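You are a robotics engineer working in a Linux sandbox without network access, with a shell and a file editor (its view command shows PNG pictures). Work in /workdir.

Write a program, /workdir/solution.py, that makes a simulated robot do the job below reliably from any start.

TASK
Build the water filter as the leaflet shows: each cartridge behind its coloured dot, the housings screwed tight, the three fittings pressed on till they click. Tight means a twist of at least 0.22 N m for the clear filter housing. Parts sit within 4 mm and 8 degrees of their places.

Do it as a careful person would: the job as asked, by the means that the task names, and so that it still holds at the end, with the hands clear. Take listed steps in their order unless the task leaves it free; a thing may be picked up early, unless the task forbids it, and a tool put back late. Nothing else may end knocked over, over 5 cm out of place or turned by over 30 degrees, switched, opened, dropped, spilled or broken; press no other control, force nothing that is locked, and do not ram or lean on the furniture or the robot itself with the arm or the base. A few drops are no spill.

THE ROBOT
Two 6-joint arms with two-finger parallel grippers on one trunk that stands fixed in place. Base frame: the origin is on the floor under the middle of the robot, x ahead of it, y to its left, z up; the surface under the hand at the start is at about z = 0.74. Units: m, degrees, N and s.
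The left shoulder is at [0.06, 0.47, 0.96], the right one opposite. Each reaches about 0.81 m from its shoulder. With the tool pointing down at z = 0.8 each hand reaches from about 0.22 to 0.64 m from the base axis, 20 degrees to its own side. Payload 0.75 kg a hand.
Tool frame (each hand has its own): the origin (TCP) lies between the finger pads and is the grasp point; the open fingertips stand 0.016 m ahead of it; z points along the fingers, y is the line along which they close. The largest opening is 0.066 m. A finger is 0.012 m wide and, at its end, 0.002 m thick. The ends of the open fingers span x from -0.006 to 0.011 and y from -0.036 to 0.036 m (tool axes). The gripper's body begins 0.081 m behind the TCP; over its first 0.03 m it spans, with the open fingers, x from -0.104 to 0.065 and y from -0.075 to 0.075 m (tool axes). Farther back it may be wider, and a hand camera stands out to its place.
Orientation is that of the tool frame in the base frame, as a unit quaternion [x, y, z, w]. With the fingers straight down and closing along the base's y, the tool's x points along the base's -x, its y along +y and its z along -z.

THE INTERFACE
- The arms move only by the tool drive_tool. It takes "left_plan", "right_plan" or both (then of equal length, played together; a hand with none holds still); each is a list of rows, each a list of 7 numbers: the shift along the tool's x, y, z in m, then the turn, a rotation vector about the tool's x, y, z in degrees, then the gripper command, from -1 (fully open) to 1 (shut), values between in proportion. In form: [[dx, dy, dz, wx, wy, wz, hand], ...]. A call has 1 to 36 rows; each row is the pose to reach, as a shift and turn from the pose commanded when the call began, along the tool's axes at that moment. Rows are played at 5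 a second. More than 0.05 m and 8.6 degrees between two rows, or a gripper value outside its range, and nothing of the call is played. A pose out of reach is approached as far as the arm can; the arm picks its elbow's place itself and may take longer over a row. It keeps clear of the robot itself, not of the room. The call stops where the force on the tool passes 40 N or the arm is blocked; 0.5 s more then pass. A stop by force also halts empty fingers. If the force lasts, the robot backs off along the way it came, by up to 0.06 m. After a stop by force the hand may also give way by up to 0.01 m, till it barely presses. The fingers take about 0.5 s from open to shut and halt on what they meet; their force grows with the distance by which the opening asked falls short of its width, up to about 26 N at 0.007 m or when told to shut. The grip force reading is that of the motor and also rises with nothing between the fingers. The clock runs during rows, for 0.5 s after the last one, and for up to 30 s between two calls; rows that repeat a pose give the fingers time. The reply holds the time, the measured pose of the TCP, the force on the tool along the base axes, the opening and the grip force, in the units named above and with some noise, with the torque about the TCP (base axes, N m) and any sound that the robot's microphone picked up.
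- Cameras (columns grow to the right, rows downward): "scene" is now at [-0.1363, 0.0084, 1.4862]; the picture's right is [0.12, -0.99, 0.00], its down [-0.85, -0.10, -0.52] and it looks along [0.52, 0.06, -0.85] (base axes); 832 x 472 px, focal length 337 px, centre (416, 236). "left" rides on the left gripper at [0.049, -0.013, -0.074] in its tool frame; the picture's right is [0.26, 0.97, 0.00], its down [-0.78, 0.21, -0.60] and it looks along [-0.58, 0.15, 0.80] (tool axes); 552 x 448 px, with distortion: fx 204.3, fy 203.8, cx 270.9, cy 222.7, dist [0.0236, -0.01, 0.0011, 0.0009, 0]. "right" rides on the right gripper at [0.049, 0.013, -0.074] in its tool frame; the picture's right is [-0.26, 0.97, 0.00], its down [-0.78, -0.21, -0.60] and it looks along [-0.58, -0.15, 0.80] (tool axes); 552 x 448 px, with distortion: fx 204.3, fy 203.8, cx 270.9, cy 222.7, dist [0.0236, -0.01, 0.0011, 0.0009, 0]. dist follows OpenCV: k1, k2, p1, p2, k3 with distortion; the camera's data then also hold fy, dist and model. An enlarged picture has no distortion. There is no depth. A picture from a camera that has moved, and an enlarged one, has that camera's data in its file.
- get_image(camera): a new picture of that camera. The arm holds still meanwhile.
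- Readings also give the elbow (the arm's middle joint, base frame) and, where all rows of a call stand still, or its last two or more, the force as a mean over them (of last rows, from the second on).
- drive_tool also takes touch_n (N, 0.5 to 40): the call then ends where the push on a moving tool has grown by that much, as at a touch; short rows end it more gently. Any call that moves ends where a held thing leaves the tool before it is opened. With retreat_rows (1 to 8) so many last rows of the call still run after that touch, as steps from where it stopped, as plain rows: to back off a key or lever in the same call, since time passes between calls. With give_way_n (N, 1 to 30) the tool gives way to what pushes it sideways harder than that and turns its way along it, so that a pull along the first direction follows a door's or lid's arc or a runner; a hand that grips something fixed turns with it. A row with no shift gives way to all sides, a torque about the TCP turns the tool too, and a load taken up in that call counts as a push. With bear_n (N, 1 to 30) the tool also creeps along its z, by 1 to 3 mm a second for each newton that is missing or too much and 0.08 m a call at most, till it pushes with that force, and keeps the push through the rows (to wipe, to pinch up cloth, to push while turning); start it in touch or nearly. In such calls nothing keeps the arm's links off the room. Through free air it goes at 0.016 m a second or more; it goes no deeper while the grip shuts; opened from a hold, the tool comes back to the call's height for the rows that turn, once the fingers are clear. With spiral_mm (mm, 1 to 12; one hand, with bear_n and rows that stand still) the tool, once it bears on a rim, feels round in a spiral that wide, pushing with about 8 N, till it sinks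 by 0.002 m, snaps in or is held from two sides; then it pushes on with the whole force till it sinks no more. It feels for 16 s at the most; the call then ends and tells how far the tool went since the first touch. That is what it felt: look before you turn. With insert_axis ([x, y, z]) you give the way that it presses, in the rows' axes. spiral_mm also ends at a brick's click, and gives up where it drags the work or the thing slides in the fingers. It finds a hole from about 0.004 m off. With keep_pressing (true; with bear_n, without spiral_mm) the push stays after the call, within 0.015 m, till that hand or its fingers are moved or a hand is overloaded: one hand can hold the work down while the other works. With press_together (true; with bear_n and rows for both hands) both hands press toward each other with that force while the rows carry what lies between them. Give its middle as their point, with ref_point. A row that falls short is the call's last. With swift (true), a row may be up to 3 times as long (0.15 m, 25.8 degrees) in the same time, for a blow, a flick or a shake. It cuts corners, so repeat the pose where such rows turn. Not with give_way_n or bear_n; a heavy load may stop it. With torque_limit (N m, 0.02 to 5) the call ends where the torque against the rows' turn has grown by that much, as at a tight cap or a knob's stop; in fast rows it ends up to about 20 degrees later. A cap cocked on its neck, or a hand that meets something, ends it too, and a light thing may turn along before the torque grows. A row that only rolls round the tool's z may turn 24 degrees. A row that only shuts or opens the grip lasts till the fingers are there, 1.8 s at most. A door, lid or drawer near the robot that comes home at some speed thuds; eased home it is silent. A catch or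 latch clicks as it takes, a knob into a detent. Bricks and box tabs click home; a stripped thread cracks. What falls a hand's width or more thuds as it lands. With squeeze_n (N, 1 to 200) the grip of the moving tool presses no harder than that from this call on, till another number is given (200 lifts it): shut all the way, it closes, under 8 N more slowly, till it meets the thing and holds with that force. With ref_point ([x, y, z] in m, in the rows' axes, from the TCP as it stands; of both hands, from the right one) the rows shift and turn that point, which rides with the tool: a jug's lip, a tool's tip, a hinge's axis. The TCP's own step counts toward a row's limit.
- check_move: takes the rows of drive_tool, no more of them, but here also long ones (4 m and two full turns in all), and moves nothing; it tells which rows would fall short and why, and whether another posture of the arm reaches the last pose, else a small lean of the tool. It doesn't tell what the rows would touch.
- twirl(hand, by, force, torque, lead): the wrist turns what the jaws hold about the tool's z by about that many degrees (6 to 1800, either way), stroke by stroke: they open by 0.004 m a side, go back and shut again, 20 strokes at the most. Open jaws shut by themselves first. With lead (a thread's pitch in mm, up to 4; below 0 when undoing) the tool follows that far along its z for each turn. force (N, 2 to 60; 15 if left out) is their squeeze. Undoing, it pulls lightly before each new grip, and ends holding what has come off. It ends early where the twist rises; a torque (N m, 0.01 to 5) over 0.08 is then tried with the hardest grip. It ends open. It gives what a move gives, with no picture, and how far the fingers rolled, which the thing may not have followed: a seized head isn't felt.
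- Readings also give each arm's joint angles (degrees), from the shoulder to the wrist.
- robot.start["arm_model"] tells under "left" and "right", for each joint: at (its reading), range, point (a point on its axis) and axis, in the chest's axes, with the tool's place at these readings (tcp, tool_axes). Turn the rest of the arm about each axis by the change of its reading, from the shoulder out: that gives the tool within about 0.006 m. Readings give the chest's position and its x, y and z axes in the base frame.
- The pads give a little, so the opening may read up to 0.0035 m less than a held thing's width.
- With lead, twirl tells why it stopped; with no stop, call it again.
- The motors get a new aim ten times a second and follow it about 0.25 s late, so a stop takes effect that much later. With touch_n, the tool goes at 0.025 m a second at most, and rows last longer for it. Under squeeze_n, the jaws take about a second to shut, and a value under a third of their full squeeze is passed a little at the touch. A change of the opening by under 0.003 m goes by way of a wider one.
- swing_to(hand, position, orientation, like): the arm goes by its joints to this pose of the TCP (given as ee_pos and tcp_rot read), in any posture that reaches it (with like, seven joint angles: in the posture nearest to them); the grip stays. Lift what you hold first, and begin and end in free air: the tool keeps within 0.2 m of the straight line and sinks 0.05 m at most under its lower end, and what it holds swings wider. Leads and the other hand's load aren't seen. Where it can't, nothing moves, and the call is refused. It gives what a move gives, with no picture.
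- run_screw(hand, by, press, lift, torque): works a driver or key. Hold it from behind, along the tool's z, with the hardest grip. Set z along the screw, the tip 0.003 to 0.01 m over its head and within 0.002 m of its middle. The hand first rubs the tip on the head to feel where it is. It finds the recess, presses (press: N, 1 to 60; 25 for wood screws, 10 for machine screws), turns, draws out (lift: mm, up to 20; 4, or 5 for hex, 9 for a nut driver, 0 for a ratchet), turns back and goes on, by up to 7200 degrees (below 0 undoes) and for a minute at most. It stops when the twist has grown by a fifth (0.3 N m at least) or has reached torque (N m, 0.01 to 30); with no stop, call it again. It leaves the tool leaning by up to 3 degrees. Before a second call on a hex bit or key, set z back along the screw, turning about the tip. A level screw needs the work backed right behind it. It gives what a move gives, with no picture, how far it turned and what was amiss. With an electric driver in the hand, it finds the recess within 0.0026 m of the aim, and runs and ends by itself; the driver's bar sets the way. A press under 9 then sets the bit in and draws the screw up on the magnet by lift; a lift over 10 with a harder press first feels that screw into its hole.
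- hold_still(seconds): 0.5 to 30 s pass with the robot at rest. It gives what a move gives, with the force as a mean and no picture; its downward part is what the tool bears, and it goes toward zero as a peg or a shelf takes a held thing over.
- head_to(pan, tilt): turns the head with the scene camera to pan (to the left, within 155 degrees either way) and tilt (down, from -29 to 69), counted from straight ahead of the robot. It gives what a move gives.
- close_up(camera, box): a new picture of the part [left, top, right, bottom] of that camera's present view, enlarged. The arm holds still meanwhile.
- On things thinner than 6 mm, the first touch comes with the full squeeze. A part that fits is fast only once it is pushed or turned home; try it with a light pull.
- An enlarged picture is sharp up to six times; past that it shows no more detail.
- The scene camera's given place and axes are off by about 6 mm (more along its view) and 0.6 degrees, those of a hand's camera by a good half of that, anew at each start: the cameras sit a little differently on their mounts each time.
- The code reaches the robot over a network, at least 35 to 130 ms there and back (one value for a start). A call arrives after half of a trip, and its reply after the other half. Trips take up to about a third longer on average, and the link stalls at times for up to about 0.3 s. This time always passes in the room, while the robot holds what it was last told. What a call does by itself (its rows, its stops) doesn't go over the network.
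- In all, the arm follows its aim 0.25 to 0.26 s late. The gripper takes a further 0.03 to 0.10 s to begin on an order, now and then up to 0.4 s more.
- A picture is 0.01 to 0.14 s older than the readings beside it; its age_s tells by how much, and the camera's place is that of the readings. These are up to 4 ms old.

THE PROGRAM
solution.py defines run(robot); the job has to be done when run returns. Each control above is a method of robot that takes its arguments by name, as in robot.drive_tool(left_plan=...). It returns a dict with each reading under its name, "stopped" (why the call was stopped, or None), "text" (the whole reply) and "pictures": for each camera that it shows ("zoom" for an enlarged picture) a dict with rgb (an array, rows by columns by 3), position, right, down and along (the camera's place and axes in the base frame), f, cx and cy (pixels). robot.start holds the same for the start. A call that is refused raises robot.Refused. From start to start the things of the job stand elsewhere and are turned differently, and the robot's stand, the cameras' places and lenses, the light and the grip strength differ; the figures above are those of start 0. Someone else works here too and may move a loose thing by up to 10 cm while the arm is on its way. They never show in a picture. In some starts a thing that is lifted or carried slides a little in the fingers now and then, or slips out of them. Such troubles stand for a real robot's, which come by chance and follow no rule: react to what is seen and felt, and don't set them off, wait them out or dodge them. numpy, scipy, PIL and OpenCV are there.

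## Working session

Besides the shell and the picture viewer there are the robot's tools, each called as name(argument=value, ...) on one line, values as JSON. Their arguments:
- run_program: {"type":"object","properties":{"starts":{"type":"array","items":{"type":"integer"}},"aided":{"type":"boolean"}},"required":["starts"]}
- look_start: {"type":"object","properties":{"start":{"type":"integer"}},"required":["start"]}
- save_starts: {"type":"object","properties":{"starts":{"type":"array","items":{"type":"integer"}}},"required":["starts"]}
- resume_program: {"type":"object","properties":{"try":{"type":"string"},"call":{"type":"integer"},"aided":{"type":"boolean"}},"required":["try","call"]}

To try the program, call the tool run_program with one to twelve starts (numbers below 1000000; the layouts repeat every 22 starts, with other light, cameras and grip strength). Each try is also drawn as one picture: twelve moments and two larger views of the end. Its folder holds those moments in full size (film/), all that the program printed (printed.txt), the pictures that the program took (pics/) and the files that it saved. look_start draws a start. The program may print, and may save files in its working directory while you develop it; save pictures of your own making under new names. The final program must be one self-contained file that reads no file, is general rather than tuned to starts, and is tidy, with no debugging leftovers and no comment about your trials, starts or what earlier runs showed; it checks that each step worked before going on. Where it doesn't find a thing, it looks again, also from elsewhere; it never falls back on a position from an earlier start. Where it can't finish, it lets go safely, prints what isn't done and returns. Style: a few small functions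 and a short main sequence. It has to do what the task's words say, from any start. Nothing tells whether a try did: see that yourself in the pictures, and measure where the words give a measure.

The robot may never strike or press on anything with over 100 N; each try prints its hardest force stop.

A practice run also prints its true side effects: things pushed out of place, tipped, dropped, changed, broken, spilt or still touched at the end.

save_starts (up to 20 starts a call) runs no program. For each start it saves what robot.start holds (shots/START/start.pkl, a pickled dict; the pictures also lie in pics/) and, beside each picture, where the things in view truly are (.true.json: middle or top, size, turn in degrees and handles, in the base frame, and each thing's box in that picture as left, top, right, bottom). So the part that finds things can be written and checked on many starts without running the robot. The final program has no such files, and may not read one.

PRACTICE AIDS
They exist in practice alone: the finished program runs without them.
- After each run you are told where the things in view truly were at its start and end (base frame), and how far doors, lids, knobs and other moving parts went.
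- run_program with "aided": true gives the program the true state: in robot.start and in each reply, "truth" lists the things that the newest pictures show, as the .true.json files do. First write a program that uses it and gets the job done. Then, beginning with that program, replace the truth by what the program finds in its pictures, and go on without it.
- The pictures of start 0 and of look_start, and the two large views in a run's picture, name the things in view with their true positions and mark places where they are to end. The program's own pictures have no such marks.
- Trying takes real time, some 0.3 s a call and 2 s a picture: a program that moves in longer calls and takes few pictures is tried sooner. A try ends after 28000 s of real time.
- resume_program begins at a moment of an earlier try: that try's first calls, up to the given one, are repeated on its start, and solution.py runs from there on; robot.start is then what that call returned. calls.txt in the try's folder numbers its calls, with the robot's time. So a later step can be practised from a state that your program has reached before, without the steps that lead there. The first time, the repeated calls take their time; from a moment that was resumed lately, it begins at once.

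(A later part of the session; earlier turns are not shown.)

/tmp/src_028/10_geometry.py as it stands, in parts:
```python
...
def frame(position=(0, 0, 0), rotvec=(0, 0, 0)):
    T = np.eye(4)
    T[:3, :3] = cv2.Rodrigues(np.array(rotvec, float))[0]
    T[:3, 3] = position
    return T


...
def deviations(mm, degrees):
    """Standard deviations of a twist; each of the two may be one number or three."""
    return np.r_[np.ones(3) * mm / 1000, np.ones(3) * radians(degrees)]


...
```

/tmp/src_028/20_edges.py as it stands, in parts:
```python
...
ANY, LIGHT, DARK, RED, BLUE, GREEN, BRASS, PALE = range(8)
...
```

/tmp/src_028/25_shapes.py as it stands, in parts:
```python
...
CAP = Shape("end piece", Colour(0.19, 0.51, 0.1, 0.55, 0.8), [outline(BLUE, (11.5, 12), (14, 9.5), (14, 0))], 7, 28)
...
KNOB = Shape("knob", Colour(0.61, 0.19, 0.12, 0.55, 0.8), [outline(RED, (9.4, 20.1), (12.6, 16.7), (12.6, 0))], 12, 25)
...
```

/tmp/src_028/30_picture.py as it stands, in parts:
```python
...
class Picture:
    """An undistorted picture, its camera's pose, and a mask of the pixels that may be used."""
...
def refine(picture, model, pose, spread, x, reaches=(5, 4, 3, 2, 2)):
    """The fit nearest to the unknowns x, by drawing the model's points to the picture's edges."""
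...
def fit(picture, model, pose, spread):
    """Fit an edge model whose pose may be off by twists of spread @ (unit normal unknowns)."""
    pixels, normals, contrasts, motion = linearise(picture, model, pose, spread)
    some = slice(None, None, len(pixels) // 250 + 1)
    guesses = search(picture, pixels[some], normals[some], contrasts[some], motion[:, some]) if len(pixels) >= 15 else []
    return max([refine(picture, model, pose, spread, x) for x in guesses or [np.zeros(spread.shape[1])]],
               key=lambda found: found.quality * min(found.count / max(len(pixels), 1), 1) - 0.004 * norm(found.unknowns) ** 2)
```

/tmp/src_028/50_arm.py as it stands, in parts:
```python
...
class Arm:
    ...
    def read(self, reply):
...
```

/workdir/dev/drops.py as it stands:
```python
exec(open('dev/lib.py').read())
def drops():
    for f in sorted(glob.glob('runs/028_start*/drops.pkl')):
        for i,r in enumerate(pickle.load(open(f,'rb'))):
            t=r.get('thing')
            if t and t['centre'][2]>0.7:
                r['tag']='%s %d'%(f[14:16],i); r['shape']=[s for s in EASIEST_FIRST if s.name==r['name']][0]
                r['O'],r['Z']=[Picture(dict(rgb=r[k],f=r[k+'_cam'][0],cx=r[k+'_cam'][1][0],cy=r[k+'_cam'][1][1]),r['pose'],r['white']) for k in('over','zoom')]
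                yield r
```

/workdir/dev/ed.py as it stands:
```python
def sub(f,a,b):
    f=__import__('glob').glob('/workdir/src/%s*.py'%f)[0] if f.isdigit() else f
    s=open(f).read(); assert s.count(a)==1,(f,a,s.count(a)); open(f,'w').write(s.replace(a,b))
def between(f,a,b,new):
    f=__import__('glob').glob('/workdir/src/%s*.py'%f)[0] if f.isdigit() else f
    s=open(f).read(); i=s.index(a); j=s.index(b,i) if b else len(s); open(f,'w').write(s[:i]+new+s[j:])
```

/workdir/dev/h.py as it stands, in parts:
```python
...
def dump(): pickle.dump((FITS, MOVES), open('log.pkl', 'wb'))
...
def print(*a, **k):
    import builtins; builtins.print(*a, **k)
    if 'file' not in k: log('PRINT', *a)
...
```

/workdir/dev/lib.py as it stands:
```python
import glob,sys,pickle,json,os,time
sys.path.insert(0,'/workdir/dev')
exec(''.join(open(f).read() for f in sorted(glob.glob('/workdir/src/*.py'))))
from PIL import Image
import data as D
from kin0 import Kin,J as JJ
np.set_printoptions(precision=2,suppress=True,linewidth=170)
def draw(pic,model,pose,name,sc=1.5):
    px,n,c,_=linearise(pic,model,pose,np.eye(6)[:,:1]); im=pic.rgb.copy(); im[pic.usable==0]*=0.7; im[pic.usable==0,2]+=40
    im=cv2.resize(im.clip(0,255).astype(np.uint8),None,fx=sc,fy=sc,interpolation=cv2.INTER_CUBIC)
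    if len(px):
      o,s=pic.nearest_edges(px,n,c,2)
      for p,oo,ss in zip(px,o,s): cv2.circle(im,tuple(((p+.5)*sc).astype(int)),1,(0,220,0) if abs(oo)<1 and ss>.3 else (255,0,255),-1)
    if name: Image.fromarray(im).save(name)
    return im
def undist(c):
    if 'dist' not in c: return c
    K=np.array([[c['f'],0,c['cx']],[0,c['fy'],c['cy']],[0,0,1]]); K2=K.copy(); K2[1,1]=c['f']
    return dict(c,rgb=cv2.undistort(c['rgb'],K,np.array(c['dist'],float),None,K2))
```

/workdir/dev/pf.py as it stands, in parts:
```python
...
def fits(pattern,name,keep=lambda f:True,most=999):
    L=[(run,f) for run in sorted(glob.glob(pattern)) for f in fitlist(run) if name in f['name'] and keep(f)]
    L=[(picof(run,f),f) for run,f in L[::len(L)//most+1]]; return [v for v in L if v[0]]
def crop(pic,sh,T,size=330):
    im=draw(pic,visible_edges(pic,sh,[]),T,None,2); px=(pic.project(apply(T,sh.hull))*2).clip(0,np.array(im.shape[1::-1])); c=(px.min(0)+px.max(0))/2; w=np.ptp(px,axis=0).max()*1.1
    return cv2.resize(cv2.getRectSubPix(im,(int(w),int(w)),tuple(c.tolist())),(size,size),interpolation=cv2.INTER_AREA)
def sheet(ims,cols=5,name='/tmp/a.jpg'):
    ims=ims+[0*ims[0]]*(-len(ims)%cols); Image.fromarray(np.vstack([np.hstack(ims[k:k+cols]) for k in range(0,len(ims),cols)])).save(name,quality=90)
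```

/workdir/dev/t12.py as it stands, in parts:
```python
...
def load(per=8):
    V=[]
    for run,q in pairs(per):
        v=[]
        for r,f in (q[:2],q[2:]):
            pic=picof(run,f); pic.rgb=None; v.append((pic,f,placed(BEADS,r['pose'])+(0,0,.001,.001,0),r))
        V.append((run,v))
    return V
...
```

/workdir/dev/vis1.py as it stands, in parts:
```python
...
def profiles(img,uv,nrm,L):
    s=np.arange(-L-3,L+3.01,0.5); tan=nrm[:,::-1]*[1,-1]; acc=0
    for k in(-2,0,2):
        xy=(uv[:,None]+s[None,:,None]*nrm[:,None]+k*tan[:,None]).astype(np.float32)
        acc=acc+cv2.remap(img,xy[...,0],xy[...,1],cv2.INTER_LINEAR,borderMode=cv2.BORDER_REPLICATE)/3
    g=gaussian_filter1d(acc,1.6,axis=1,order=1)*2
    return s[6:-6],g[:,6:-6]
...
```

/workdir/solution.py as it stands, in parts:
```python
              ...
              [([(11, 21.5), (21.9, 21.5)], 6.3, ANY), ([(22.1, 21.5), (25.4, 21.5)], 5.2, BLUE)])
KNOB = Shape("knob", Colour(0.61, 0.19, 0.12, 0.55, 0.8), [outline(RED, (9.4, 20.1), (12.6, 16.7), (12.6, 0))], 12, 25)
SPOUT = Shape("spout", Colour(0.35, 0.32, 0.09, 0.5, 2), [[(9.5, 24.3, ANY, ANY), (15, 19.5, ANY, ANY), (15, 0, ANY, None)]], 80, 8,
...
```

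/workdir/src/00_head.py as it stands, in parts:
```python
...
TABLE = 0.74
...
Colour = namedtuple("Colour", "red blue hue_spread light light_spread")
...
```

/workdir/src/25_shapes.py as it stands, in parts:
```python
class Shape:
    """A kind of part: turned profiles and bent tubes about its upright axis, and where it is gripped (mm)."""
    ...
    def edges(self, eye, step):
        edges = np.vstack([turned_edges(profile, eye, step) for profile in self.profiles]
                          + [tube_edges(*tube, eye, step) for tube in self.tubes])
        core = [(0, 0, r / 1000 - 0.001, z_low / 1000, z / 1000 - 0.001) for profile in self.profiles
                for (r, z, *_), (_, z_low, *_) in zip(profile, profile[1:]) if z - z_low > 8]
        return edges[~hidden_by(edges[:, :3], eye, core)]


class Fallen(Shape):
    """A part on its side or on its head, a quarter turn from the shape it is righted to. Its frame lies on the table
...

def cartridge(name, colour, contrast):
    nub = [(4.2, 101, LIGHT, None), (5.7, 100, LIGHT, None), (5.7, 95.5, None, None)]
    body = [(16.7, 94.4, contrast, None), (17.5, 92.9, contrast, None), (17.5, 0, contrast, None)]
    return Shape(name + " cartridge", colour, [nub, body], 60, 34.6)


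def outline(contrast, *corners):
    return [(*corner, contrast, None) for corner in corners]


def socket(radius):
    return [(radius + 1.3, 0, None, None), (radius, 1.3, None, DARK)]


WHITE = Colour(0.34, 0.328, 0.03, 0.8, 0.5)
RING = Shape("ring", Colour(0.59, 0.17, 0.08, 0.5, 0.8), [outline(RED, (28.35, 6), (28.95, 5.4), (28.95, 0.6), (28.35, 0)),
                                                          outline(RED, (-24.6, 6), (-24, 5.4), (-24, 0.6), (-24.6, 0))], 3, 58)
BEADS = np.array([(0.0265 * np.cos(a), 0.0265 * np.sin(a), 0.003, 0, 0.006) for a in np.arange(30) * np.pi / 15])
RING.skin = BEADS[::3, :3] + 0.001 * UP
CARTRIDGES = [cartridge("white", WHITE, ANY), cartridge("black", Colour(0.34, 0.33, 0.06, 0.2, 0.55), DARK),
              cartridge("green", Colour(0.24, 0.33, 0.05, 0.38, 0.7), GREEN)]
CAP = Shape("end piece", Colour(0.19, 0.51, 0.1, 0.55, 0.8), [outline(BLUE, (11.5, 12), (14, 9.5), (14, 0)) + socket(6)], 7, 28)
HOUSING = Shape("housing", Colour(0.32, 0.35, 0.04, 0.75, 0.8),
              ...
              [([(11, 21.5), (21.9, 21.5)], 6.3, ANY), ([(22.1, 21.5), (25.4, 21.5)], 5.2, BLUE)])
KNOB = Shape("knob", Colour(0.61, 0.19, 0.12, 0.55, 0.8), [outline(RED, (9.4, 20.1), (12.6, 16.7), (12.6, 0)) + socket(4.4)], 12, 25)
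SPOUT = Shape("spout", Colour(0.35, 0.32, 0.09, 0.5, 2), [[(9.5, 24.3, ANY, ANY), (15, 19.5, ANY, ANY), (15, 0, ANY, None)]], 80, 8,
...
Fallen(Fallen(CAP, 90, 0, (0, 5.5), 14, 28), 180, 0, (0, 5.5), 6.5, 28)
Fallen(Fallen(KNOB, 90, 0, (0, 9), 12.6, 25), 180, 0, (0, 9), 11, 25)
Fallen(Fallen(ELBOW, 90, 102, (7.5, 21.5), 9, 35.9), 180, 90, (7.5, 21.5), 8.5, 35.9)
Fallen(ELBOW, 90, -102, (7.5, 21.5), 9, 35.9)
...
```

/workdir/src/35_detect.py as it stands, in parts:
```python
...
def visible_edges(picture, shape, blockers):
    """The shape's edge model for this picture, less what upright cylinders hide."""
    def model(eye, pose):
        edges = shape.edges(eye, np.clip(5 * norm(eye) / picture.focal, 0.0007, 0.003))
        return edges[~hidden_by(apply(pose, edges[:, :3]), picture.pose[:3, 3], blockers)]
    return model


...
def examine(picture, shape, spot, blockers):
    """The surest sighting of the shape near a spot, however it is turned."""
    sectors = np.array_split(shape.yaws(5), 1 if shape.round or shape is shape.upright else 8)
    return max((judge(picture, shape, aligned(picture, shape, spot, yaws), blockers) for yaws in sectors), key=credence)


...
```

View /tmp/fallen.jpg

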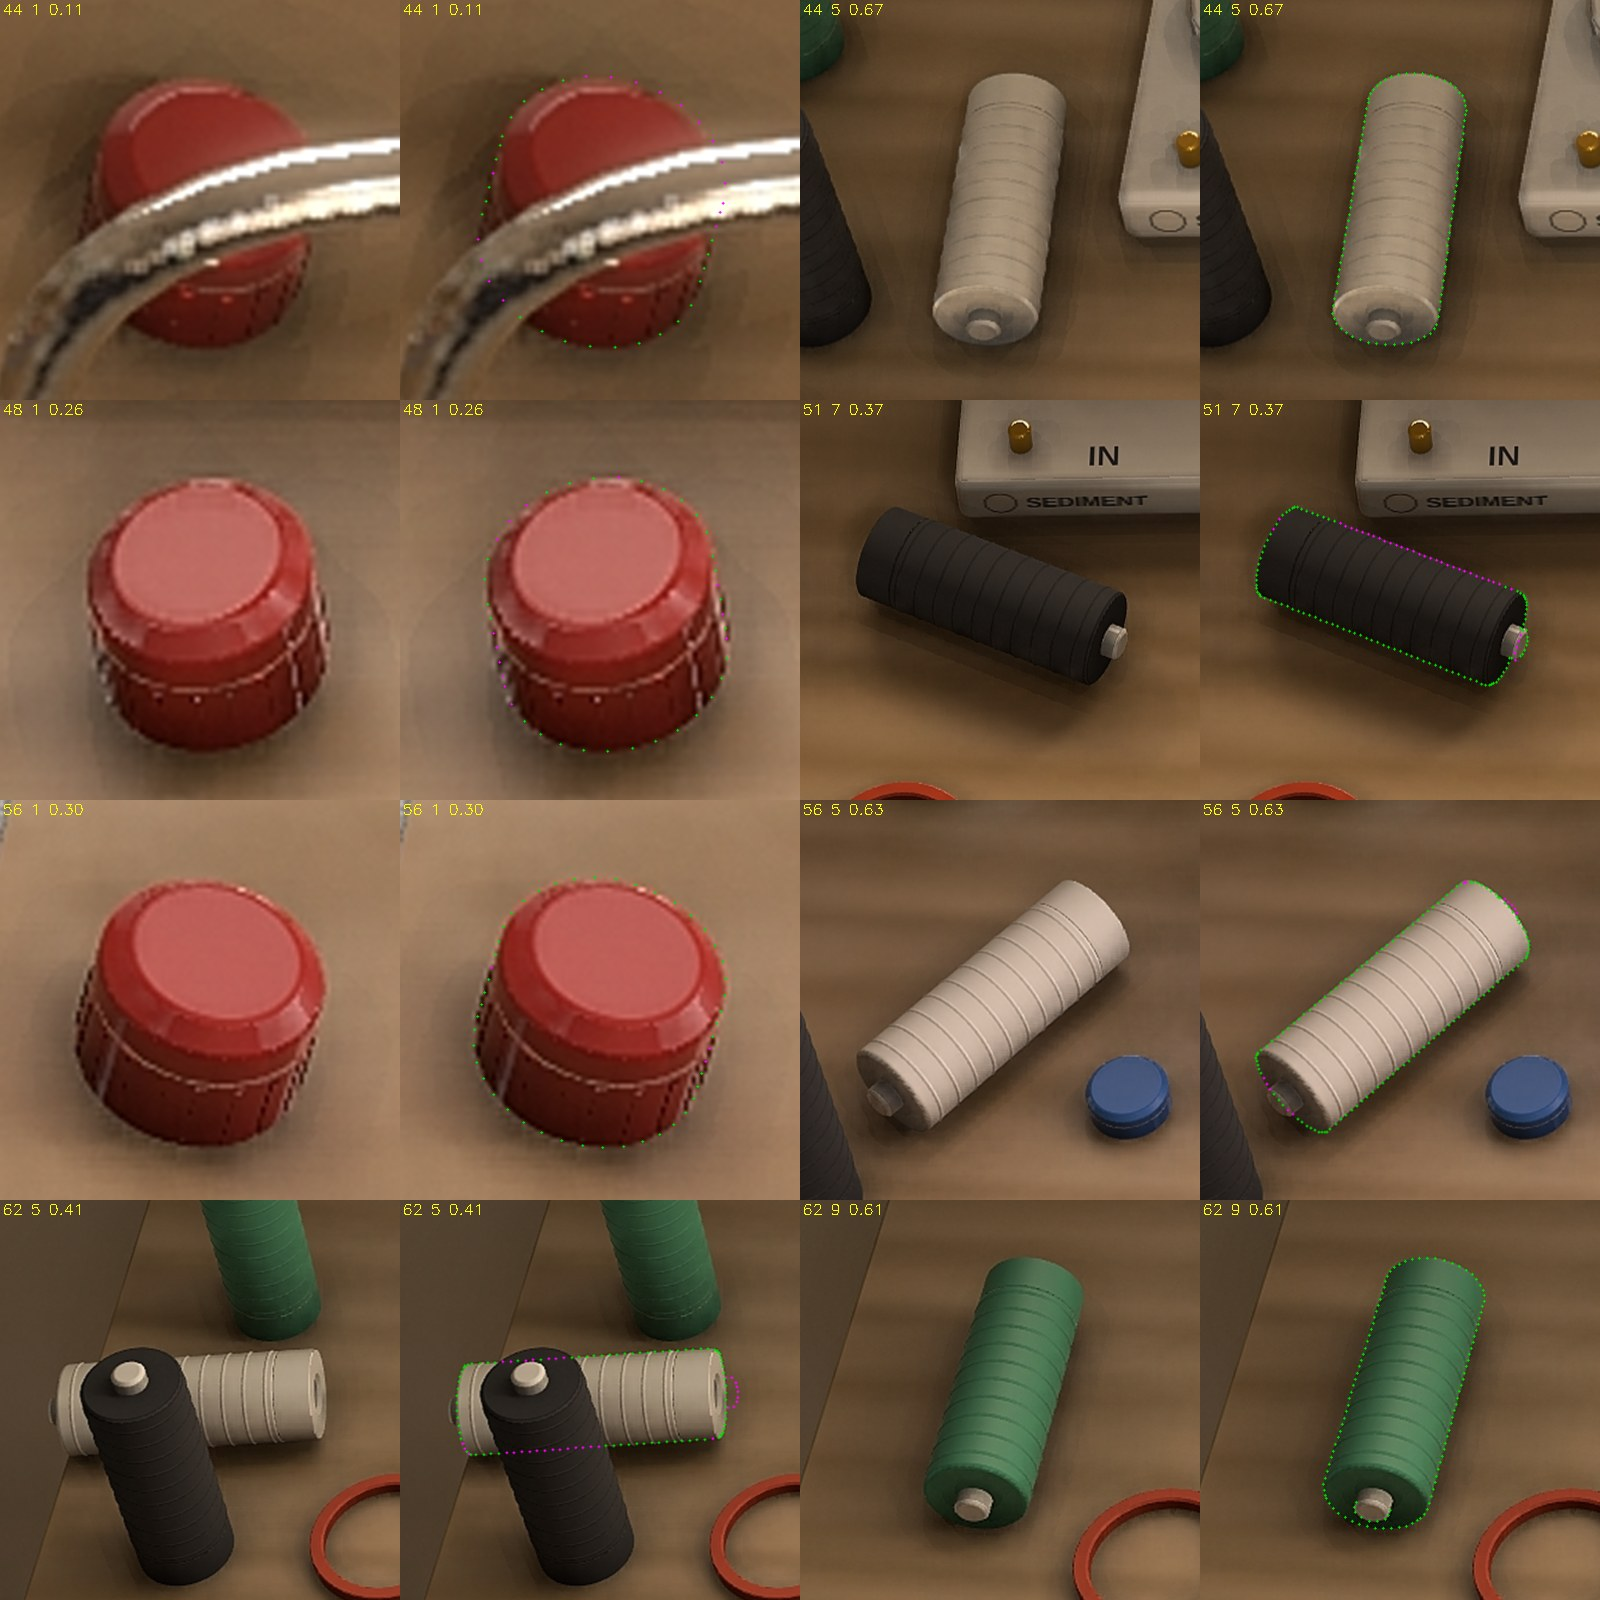

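```bash
cd /workdir; cat > /tmp/e.py <<'E'
exec(open('dev/ed.py').read())
between('25','def cartridge(name','WHITE = Colour','''def outline(contrast, *corners):
    return [(*corner, contrast, None) for corner in corners]


def socket(radius):
    return [(radius + 1.3, 0, None, None), (radius, 1.3, None, DARK)]


def cartridge(name, colour, contrast):
    nub = outline(ANY if contrast == ANY else LIGHT, (4.2, 101), (5.7, 100)) + [(5.7, 95.5, None, None)]
    return Shape(name + " cartridge", colour, [nub, outline(contrast, (16.7, 94.4), (17.5, 92.9), (17.5, 0)) + socket(6.1)], 60, 34.6)


''')
sub('25','''Fallen(Fallen(KNOB, 90, 0, (0, 9), 12.6, 25), 180, 0, (0, 9), 11, 25)
''','')
sub('25','(12.6, 0)) + socket(4.4)]','(12.6, 0))]')
sub('25','Colour(0.61, 0.19, 0.12, 0.55, 0.8)','Colour(0.58, 0.2, 0.125, 0.6, 0.8)')
E
python3 /tmp/e.py; export OMP_NUM_THREADS=1; (timeout 560 python3 dev/t16.py 0 2 knob cart  > /tmp/o0 2>&1 &  timeout 560 python3 dev/t16.py 1 2 knob cart  > /tmp/o1 2>&1; wait); sort -k3,3 -s /tmp/o0 /tmp/o1
```

```text
51 7 black cartridge 90 7s FOUND ['1:3mm dyaw0'] near Z1:3mm=0.37 Z1:3mm=0.32 Z1:3mm=0.08 Z1:3mm=0.07 Z1:3mm=0.07 | false 0.24
62 9 green cartridge 90 6s FOUND ['1:6mm dyaw-0'] near Z1:6mm=0.61 Z1:6mm=0.61 Z1:7mm=0.61 Z1:7mm=0.60 Z1:4mm=0.38 | false 0.02
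45 8 green cartridge 90 7s FOUND ['1:3mm dyaw-0'] near Z1:3mm=0.42 Z1:3mm=0.38 Z1:6mm=0.23 Z1:13mm=0.21 Z1:6mm=0.20 | false 0.00
56 9 green cartridge 90 5s FOUND ['1:8mm dyaw0'] near Z1:8mm=0.55 Z1:8mm=0.52 Z1:8mm=0.51 Z1:11mm=0.33 Z1:6mm=0.31 | false 0.08
44 1 knob 0 3s FOUND [] near 0:2mm=0.00 0:2mm=0.00 | false 0.09
46 1 knob 180 1s FOUND ['0:5mm dyaw-0'] near Z0:5mm=0.34 Z0:5mm=0.34 0:5mm=0.36 0:10mm=0.14 | false 0.03
48 1 knob 0 1s FOUND ['0:4mm dyaw-10'] near Z0:4mm=0.30 Z0:13mm=0.21 Z0:2mm=0.11 0:5mm=0.42 0:12mm=0.20 | false 0.08
51 1 knob 0 2s FOUND ['0:3mm dyaw-0'] near Z0:3mm=0.56 0:3mm=0.58 | false 0.08
62 1 knob 0 2s FOUND ['0:4mm dyaw0'] near Z0:4mm=0.49 Z0:4mm=0.48 Z0:15mm=0.25 0:5mm=0.63 0:14mm=0.33 | false 0.04
55 1 knob 0 1s FOUND ['0:4mm dyaw-0'] near Z0:4mm=0.45 Z0:5mm=0.38 Z0:4mm=0.27 0:3mm=0.45 0:5mm=0.23 | false 0.02
56 1 knob 0 1s FOUND ['0:7mm dyaw-0'] near Z0:7mm=0.33 Z0:7mm=0.32 Z0:14mm=0.21 0:6mm=0.44 0:14mm=0.28 | false 0.07
45 4 white cartridge 90 12s FOUND ['1:6mm dyaw-0'] near Z1:6mm=0.69 Z1:6mm=0.67 Z1:7mm=0.47 Z1:7mm=0.46 Z1:11mm=0.45 | false 0.35
55 5 white cartridge 90 12s FOUND ['1:4mm dyaw0'] near Z1:4mm=0.49 Z1:4mm=0.47 Z1:17mm=0.31 Z1:17mm=0.29 Z1:3mm=0.16 | false 0.17
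56 5 white cartridge 90 10s FOUND ['1:9mm dyaw180'] near Z1:9mm=0.63 Z1:9mm=0.62 Z1:7mm=0.47 Z1:16mm=0.45 Z1:7mm=0.45 | false 0.25
44 5 white cartridge 90 15s FOUND ['1:4mm dyaw180'] near Z1:4mm=0.67 Z1:4mm=0.65 Z1:10mm=0.45 Z1:10mm=0.38 Z1:14mm=0.38 | false 0.31
46 4 white cartridge 90 11s FOUND ['1:7mm dyaw0'] near Z1:7mm=0.53 Z1:7mm=0.49 Z1:7mm=0.49 Z1:7mm=0.39 Z1:9mm=0.09 | false 0.23
48 5 white cartridge 86 15s FOUND ['1:10mm dyaw180'] near Z1:10mm=0.46 Z1:10mm=0.43 Z1:21mm=0.28 Z1:21mm=0.27 Z1:9mm=0.12 | false 0.34
51 5 white cartridge 86 10s FOUND ['1:25mm dyaw180'] near Z1:25mm=0.32 Z1:24mm=0.31 Z1:26mm=0.12 Z1:27mm=0.12 Z1:28mm=0.07 | false 0.32
62 5 white cartridge 90 8s FOUND ['1:4mm dyaw-180'] near Z1:4mm=0.58 Z1:4mm=0.57 Z1:8mm=0.30 Z1:8mm=0.27 Z1:4mm=0.20 | false 0.25
```

```bash
cd /workdir; cat > /tmp/e.py <<'E'
exec(open('dev/ed.py').read())
sub('25','''        core = [(0, 0, r / 1000 - 0.001, z_low / 1000, z / 1000 - 0.001) for profile in self.profiles
''','''        core = [np.array([0, 0, r - 1, z_low + 1.5, z - 1]) / 1000 for profile in self.profiles
''')
E
python3 /tmp/e.py; export OMP_NUM_THREADS=1; (timeout 560 python3 dev/t16.py 0 2 end elbow cart  > /tmp/o0 2>&1 &  timeout 560 python3 dev/t16.py 1 2 end elbow cart  > /tmp/o1 2>&1; wait); sort -k3,3 -s /tmp/o0 /tmp/o1
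```

```text
51 7 black cartridge 90 4s FOUND ['1:3mm dyaw0'] near Z1:3mm=0.37 Z1:3mm=0.30 Z1:3mm=0.07 Z1:3mm=0.07 Z1:4mm=0.06 | false 0.23
44 2 elbow 90 34s FOUND ['3:7mm dyaw-1'] near Z3:7mm=0.35 Z3:7mm=0.34 Z0:6mm=0.24 Z1:8mm=0.19 Z3:1mm=0.19 | false 0.26
45 1 elbow 180 35s FOUND ['2:8mm dyaw8'] near Z2:8mm=0.32 Z2:8mm=0.29 Z0:13mm=0.26 Z2:7mm=0.24 Z2:20mm=0.24 | false 0.26
48 2 elbow 0 36s FOUND ['0:3mm dyaw4'] near Z0:3mm=0.41 Z2:4mm=0.28 Z2:5mm=0.25 Z2:7mm=0.23 Z3:7mm=0.15 | false 0.24
51 2 elbow 90 29s FOUND ['3:5mm dyaw1'] near Z3:5mm=0.39 Z1:4mm=0.26 Z3:2mm=0.21 Z3:6mm=0.18 Z3:9mm=0.18 | false 0.19
62 2 elbow 90 36s FOUND ['3:9mm dyaw83'] near Z3:9mm=0.32 Z0:6mm=0.28 Z1:5mm=0.21 Z0:14mm=0.18 Z0:13mm=0.16 | false 0.28
55 2 elbow 0 33s FOUND ['0:9mm dyaw-22'] near Z0:9mm=0.39 Z2:4mm=0.21 Z2:2mm=0.20 Z2:8mm=0.17 Z3:4mm=0.17 | false 0.29
56 2 elbow 90 29s FOUND ['3:12mm dyaw-1'] near Z3:12mm=0.45 Z2:11mm=0.18 Z0:15mm=0.17 Z3:12mm=0.13 Z3:9mm=0.13 | false 0.41
56 3 end piece 85 5s FOUND ['1:6mm dyaw177'] near Z1:6mm=0.32 Z1:6mm=0.29 Z1:6mm=0.23 Z1:6mm=0.23 Z1:9mm=0.16 | false 0.00
56 6 end piece 180 4s FOUND ['1:168mm dyaw-11', '0:6mm dyaw0'] near Z0:6mm=0.46 Z0:6mm=0.46 Z0:6mm=0.46 Z2:6mm=0.41 Z1:6mm=0.29 | false 0.45
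45 8 green cartridge 90 5s FOUND ['1:3mm dyaw-0'] near Z1:3mm=0.42 Z1:3mm=0.33 Z1:13mm=0.21 Z1:6mm=0.20 Z1:6mm=0.19 | false 0.00
62 9 green cartridge 90 5s FOUND ['1:6mm dyaw0'] near Z1:6mm=0.61 Z1:6mm=0.61 Z1:7mm=0.49 Z1:7mm=0.49 Z1:4mm=0.35 | false 0.03
56 9 green cartridge 90 4s FOUND ['1:8mm dyaw0'] near Z1:8mm=0.55 Z1:8mm=0.42 Z1:5mm=0.30 Z1:7mm=0.28 Z1:7mm=0.16 | false 0.08
55 5 white cartridge 90 8s FOUND ['1:4mm dyaw0'] near Z1:4mm=0.49 Z1:4mm=0.39 Z1:17mm=0.29 Z1:15mm=0.26 Z1:3mm=0.16 | false 0.17
44 5 white cartridge 90 12s FOUND ['1:4mm dyaw0'] near Z1:4mm=0.65 Z1:5mm=0.56 Z1:10mm=0.39 Z1:10mm=0.38 Z1:19mm=0.33 | false 0.27
45 4 white cartridge 90 9s FOUND ['1:6mm dyaw-0'] near Z1:6mm=0.69 Z1:6mm=0.57 Z1:7mm=0.47 Z1:12mm=0.43 Z1:7mm=0.39 | false 0.33
46 4 white cartridge 90 8s FOUND ['1:7mm dyaw0'] near Z1:7mm=0.53 Z1:7mm=0.40 Z1:7mm=0.39 Z1:7mm=0.39 Z1:9mm=0.09 | false 0.23
48 5 white cartridge 86 11s FOUND ['1:10mm dyaw-0'] near Z1:10mm=0.43 Z1:10mm=0.41 Z1:8mm=0.32 Z1:8mm=0.30 Z1:22mm=0.25 | false 0.34
51 5 white cartridge 86 10s FOUND ['1:26mm dyaw-0'] near Z1:26mm=0.28 Z1:24mm=0.26 Z1:26mm=0.12 Z1:27mm=0.10 Z1:29mm=0.09 | false 0.18
56 5 white cartridge 90 8s FOUND ['1:9mm dyaw-0'] near Z1:9mm=0.62 Z1:9mm=0.54 Z1:16mm=0.45 Z1:7mm=0.45 Z1:7mm=0.39 | false 0.25
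62 5 white cartridge 90 7s FOUND ['1:4mm dyaw-180'] near Z1:4mm=0.58 Z1:3mm=0.53 Z1:11mm=0.28 Z1:8mm=0.27 Z1:4mm=0.18 | false 0.25
```

```bash
cd /workdir; cat dev/pf.py; grep -n "end piece" runs/027_start5/log.txt | sed -n 1,60p | cut -c1-150
```

```text
exec(open('dev/sv.py').read())
INDEX={}
def picfile(run,f):
    if run not in INDEX:
        P=[(int(os.path.basename(j).split('_')[0]),j[:-5]+'.png',json.load(open(j))) for j in glob.glob(run+'/pics/*_zoom.json')]; D={}
        for n,p,d in P: D.setdefault(round(d['f']),[]).append((n,p,d))
        same=lambda f:[(n,p) for k in (-1,0,1) for n,p,d in D.get(round(f['f'])+k,[]) if abs(d['f']-f['f'])<.06 and abs(d['cx']-f['c'][0])<.06 and abs(d['cy']-f['c'][1])<.06 and norm(np.array(d['position'])-f['cam'][:3,3])<.06]
        U=np.array([(g['call'],same(g)[0][0]-g['call']) for g in fitlist(run) if len(same(g))==1]); INDEX[run]=same,U
    same,U=INDEX[run]; want=f['call']+U[np.abs(U[:,0]-f['call']-.4).argmin(),1]
    c=[(abs(n-want),p) for n,p in same(f)]
    return min(c)[1] if c else None
def picof(run,f):
    p=picfile(run,f)
    if p is None: return None
    pic=Picture(loadpic(p),f['cam']); pic.usable=np.unpackbits(f['usable'])[:pic.usable.size].reshape(pic.usable.shape); return pic
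def fitlist(run): return pickle.load(open(run+'/log.pkl','rb'))[0]
def fits(pattern,name,keep=lambda f:True,most=999):
    L=[(run,f) for run in sorted(glob.glob(pattern)) for f in fitlist(run) if name in f['name'] and keep(f)]
    L=[(picof(run,f),f) for run,f in L[::len(L)//most+1]]; return [v for v in L if v[0]]
def crop(pic,sh,T,size=330):
    im=draw(pic,visible_edges(pic,sh,[]),T,None,2); px=(pic.project(apply(T,sh.hull))*2).clip(0,np.array(im.shape[1::-1])); c=(px.min(0)+px.max(0))/2; w=np.ptp(px,axis=0).max()*1.1
    return cv2.resize(cv2.getRectSubPix(im,(int(w),int(w)),tuple(c.tolist())),(size,size),interpolation=cv2.INTER_AREA)
def sheet(ims,cols=5,name='/tmp/a.jpg'):
    ims=ims+[0*ims[0]]*(-len(ims)%cols); Image.fromarray(np.vstack([np.hstack(ims[k:k+cols]) for k in range(0,len(ims),cols)])).save(name,quality=90)
15:#47   judge end piece 0.15 [337.2 120.8] 0 f749
16:#47   judge end piece 0.22 [340.7 257. ] 0 f749
17:#48   judge end piece 0.62 [332.1 252. ] 0 f2191
18:#49   judge end piece 0.67 [328.7 118.3] 0 f2191
105:#155   judge end piece 0.14 [ 498.3 -185. ] 0 f232
106:#155   judge end piece 0.06 [ 496.8 -175.5] -0 f232
108:#156   judge end piece 0.12 [ 498.3 -186.2] 0 f232
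109:#156   judge end piece 0.06 [ 495.8 -174.5] -0 f232
221:#339 STEP 6 install end piece real 1355 s
222:#343 PLAN end piece direct left [ 35.  40. 280.] [328.7 118.3 740. ] pick cost 1.8 of 7.0
223:#347   fit92 left end piece OK q0.71 n135 chi0.8 [-0.9 -3.1  0.1 -0.1  0.2 -0. ]
224:#350   fit93 left end piece OK q0.67 n161 chi1.2 [ 0.2 -0.6  0.5 -0.3  0.3 -0. ]
225:#355   fit94 left end piece OK q0.70 n110 chi1.1 [ 0.7 -1.  -0.  -0.4  0.4  0. ]
227:#358   carried end piece foot at 188 sag 12
228:#360   fit95 left end piece OK q0.57 n31 chi0.3 [ 0.2 -0.1 -0.1  0.1  0.   0. ]
232:#362   fit98 left end piece OK q0.59 n109 chi0.3 [-0.2  0.1 -0.   0.1 -0.3  0. ]
240:#375   fit102 left end piece OK q0.62 n161 chi1.5 [-0.6 -0.1 -1.5 -0.1 -0.  -0. ]
243:#376 STEP 7 install end piece real 1486 s
244:#380 PLAN end piece direct left [ 25.  80. 240.] [332.1 252.  740. ] pick cost 1.7 of 5.8
245:#384   fit103 left end piece OK q0.66 n124 chi1.2 [-1.2 -3.1 -1.1 -0.3  0.1  0. ]
246:#386   fit104 left end piece OK q0.73 n151 chi0.7 [-0.4 -0.1  0.4  0.1  0.1  0. ]
247:#391   fit105 left end piece OK q0.75 n110 chi0.7 [ 0.8 -0.5  0.2 -0.3  0.  -0. ]
249:#394   carried end piece foot at 175 sag 11
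250:#396   fit106 left end piece OK q0.56 n44 chi0.3 [ 0.2  0.  -0.3  0.1  0.   0. ]
254:#398   fit109 left end piece OK q0.60 n111 chi0.5 [-0.2 -0.4  0.4 -0.5  0.2 -0. ]
262:#406   fit113 left end piece OK q0.67 n155 chi2.6 [-0.6  0.2 -2.9  0.3  0.1 -0. ]
265:#407 STEP 8 install end piece real 1640 s
268:#421   judge end piece 0.12 [ 500.5 -183.9] -0 f232
269:#421   judge end piece 0.06 [ 499.  -175.6] -0 f232
270:#421   judge end piece 0.10 [ 500.4 -185.1] -0 f232
271:#421   judge end piece 0.05 [ 497.9 -174.5] -0 f232
275:#439   judge end piece 0.09 [ 494.7 -183. ] 0 f198
276:#439   judge end piece 0.14 [ 499.3 -179.1] 0 f198
277:#440   judge end piece 0.74 [ 501.  -185.3] 0 f1201
287:#469 PLAN end piece direct right [ 35. 310.  90.] [ 501.  -185.3  740. ] pick cost 2.2 of 6.9
288:#473   fit123 right end piece OK q0.75 n128 chi0.4 [-0.5 -1.4  0.4  0.1  0.  -0. ]
289:#475   fit124 right end piece OK q0.56 n161 chi0.6 [-0.1 -0.6 -0.1  0.2  0.1  0. ]
290:#481   fit125 right end piece OK q0.60 n114 chi0.9 [ 0.6  0.3  0.3  0.6 -0.2  0. ]
294:#483 FORGET end piece [ 510.5 -180.9  942.2]
296:#489   fit127 scene end piece BAD q0.10 n50 chi1.9 [-0.6  0.7 -5.4  0.3  0.  -0. ]
297:#489 FORGET end piece [566.5 -69.5 877.8]
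298:#491   judge end piece 0.38 [ 510.2 -224.6] 0 f2176
299:#491 PLAN end piece direct right [ 45. 320. 120.] [ 510.2 -224.6  740. ] pick cost 2.4 of 7.9
300:#495   fit128 right end piece OK q0.55 n127 chi1.2 [ 0.1 -1.5  1.6 -0.1 -0.2 -0. ]
301:#497   fit129 right end piece OK q0.32 n161 chi2.8 [ 2.1 -2.5 -1.3  0.5  0.4  0. ]
302:#502   fit130 right end piece OK q0.51 n116 chi1.7 [ 0.7 -0.4  0.2  0.1  1.3  0. ]
304:#505   carried end piece foot at 213 sag 15
305:#507   carried end piece foot at 218 sag 10
306:#508   carried end piece foot at 188 sag 12
307:#510   fit131 right end piece OK q0.42 n42 chi0.5 [-0.2  0.2 -0.3 -0.3 -0.3  0. ]
311:#512   fit134 right end piece OK q0.53 n117 chi0.7 [-0.3 -0.1  0.3  0.2  1.   0. ]
320:#520   fit137 right end piece OK q0.51 n119 chi0.2 [-0.1  0.1  0.1  0.1  0.1  0. ]
330:#534   fit140 right end piece OK q0.50 n116 chi0.2 [ 0.1 -0.1 -0.   0.1 -0.   0. ]
339:#542   fit143 right end piece OK q0.55 n114 chi0.1 [-0.1  0.1  0.   0.1  0.1  0. ]
348:#547 PRINT setback: the end piece does not go home
349:#549   carried end piece foot at 205 sag 24
350:#551   carried end piece foot at 212 sag 17
351:#552   carried end piece foot at 193 sag 8
352:#554   fit146 right end piece OK q0.48 n119 chi0.3 [ 0.2 -0.1 -0.1 -0.2 -0.3 -0. ]
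356:#564 PLAN end piece direct right [ 25. 330.  70.] [ 448.8 -140.2  740. ] pick cost 1.4 of 6.1
```

```bash
cd /workdir; ls runs/027_start5/pics | wc -l; cat > /tmp/a.py <<'E'
exec(open('dev/pf.py').read()); exec(open('dev/drops.py').read())
run='runs/027_start5'
F=fits(run,'end piece',lambda f:f['n'] in(128,129,123,124)or f['n']>146 and f['count']>120,12); ims=[]
v=CAP.falls[1]
DATA=[(p,frame((*f['pose'][:2,3],f['pose'][2,3])),f['n']>125) for p,f in F]
for r in drops():
    if r['tag']=='56 6' or r['shape'] is CAP and r['thing']['tilt']<5: DATA.append((r['Z'],examine(r['Z'],CAP,np.array([*r['thing']['centre'][:2],TABLE]),[]).pose,r['tag']=='56 6'))
pickle.dump([(dict(rgb=p.rgb.astype(np.uint8),f=p.focal,cx=p.centre[0],cy=p.centre[1]),p.pose,p.usable,T,fl) for p,T,fl in DATA],open('/tmp/caps.pkl','wb'))
for p,T,fl in DATA:
    if fl:
        f=refine(p,visible_edges(p,v,[]),T,np.diag(deviations(2,1)),np.zeros(6)); ims.append(crop(p,v,f.pose))
sheet(ims[:10])
E
python3 /tmp/a.py
```

```text
576
```

View /tmp/a.jpg

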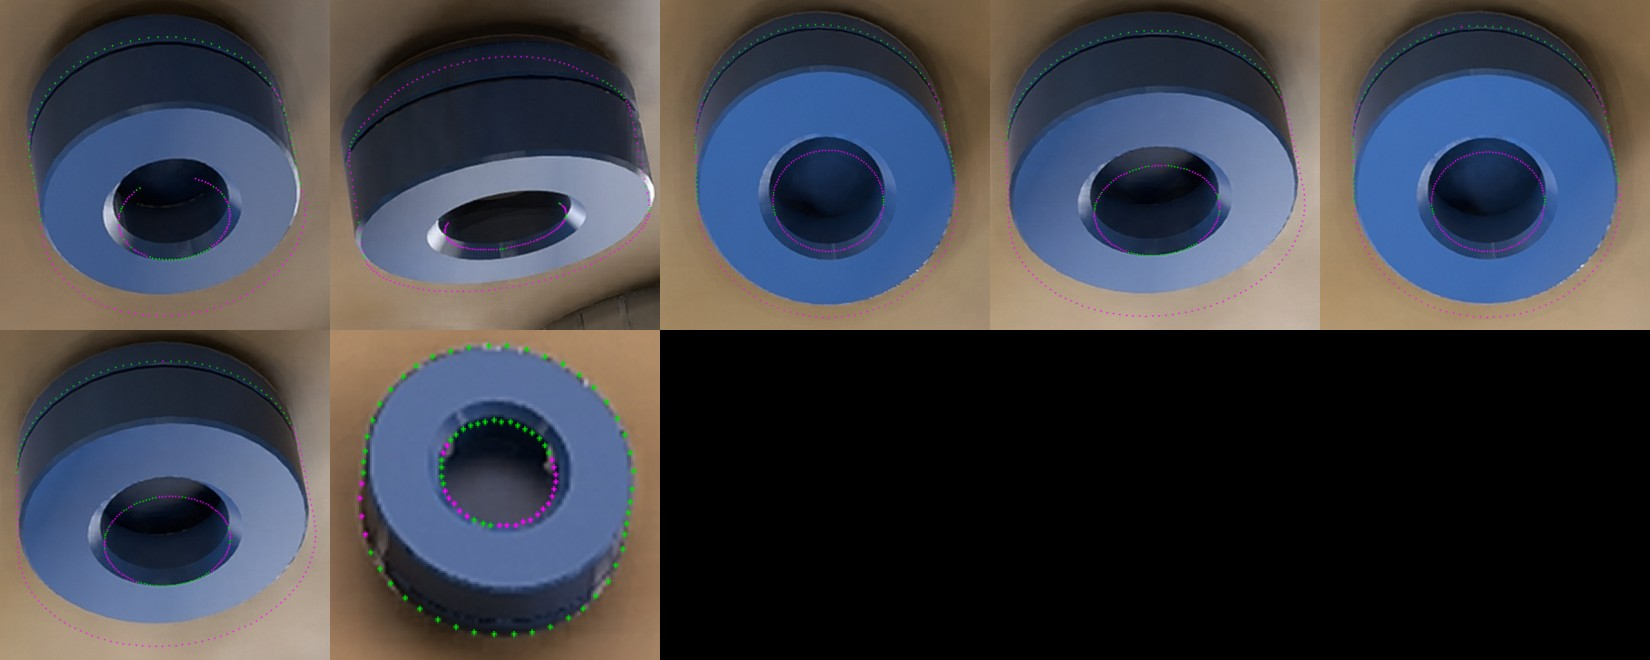

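```bash
cd /workdir; python3 - <<'E'
exec(open('dev/ed.py').read())
sub('25','''    return [(radius + 1.3, 0, None, None), (radius, 1.3, None, DARK)]''','''    return [(radius + 1, 0, None, None), (radius, 0, None, DARK)]''')
sub('25','socket(6)','socket(7.3)'); sub('25','socket(4.4)','socket(5.6)'); sub('25','socket(6.1)','socket(7.4)')
E
cat > /tmp/a.py <<'E'
exec(open('dev/pf.py').read())
DATA=[]
for d,C,u,T,fl in pickle.load(open('/tmp/caps.pkl','rb')):
    p=Picture(d,C); p.usable=u; DATA.append((p,T,fl))
def q(p,sh,T): return fit(p,visible_edges(p,sh,[]),T,np.diag(deviations(np.array([2,2,1.5]),.5))).quality
print('flipped ',np.array([q(p,CAP,T) for p,T,fl in DATA if fl]),' upright',np.array([q(p,CAP,T) for p,T,fl in DATA if not fl])[:8])
for r in (6.6,7,7.3,7.6):
    CAP.profiles[0][-2:]=socket(r); v=CAP.falls[1]
    print(r,np.array([q(p,v,T) for p,T,fl in DATA if fl]),np.array([q(p,v,T) for p,T,fl in DATA if not fl])[:8])
E
python3 /tmp/a.py
```

```text
flipped  [0.55 0.34 0.72 0.53 0.74 0.52 0.68]  upright [0.75 0.56 0.6  0.59 0.48 0.58 0.51 0.6 ]
6.6 [0.46 0.42 0.48 0.42 0.48 0.42 0.39] [0.4  0.26 0.29 0.29 0.24 0.28 0.26 0.3 ]
7 [0.44 0.37 0.43 0.43 0.45 0.43 0.41] [0.4  0.26 0.3  0.29 0.24 0.28 0.26 0.3 ]
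7.3 [0.34 0.35 0.4  0.36 0.41 0.34 0.56] [0.4  0.26 0.3  0.29 0.25 0.28 0.26 0.3 ]
7.6 [0.37 0.46 0.47 0.46 0.47 0.44 0.53] [0.4  0.26 0.3  0.29 0.25 0.28 0.26 0.3 ]
```

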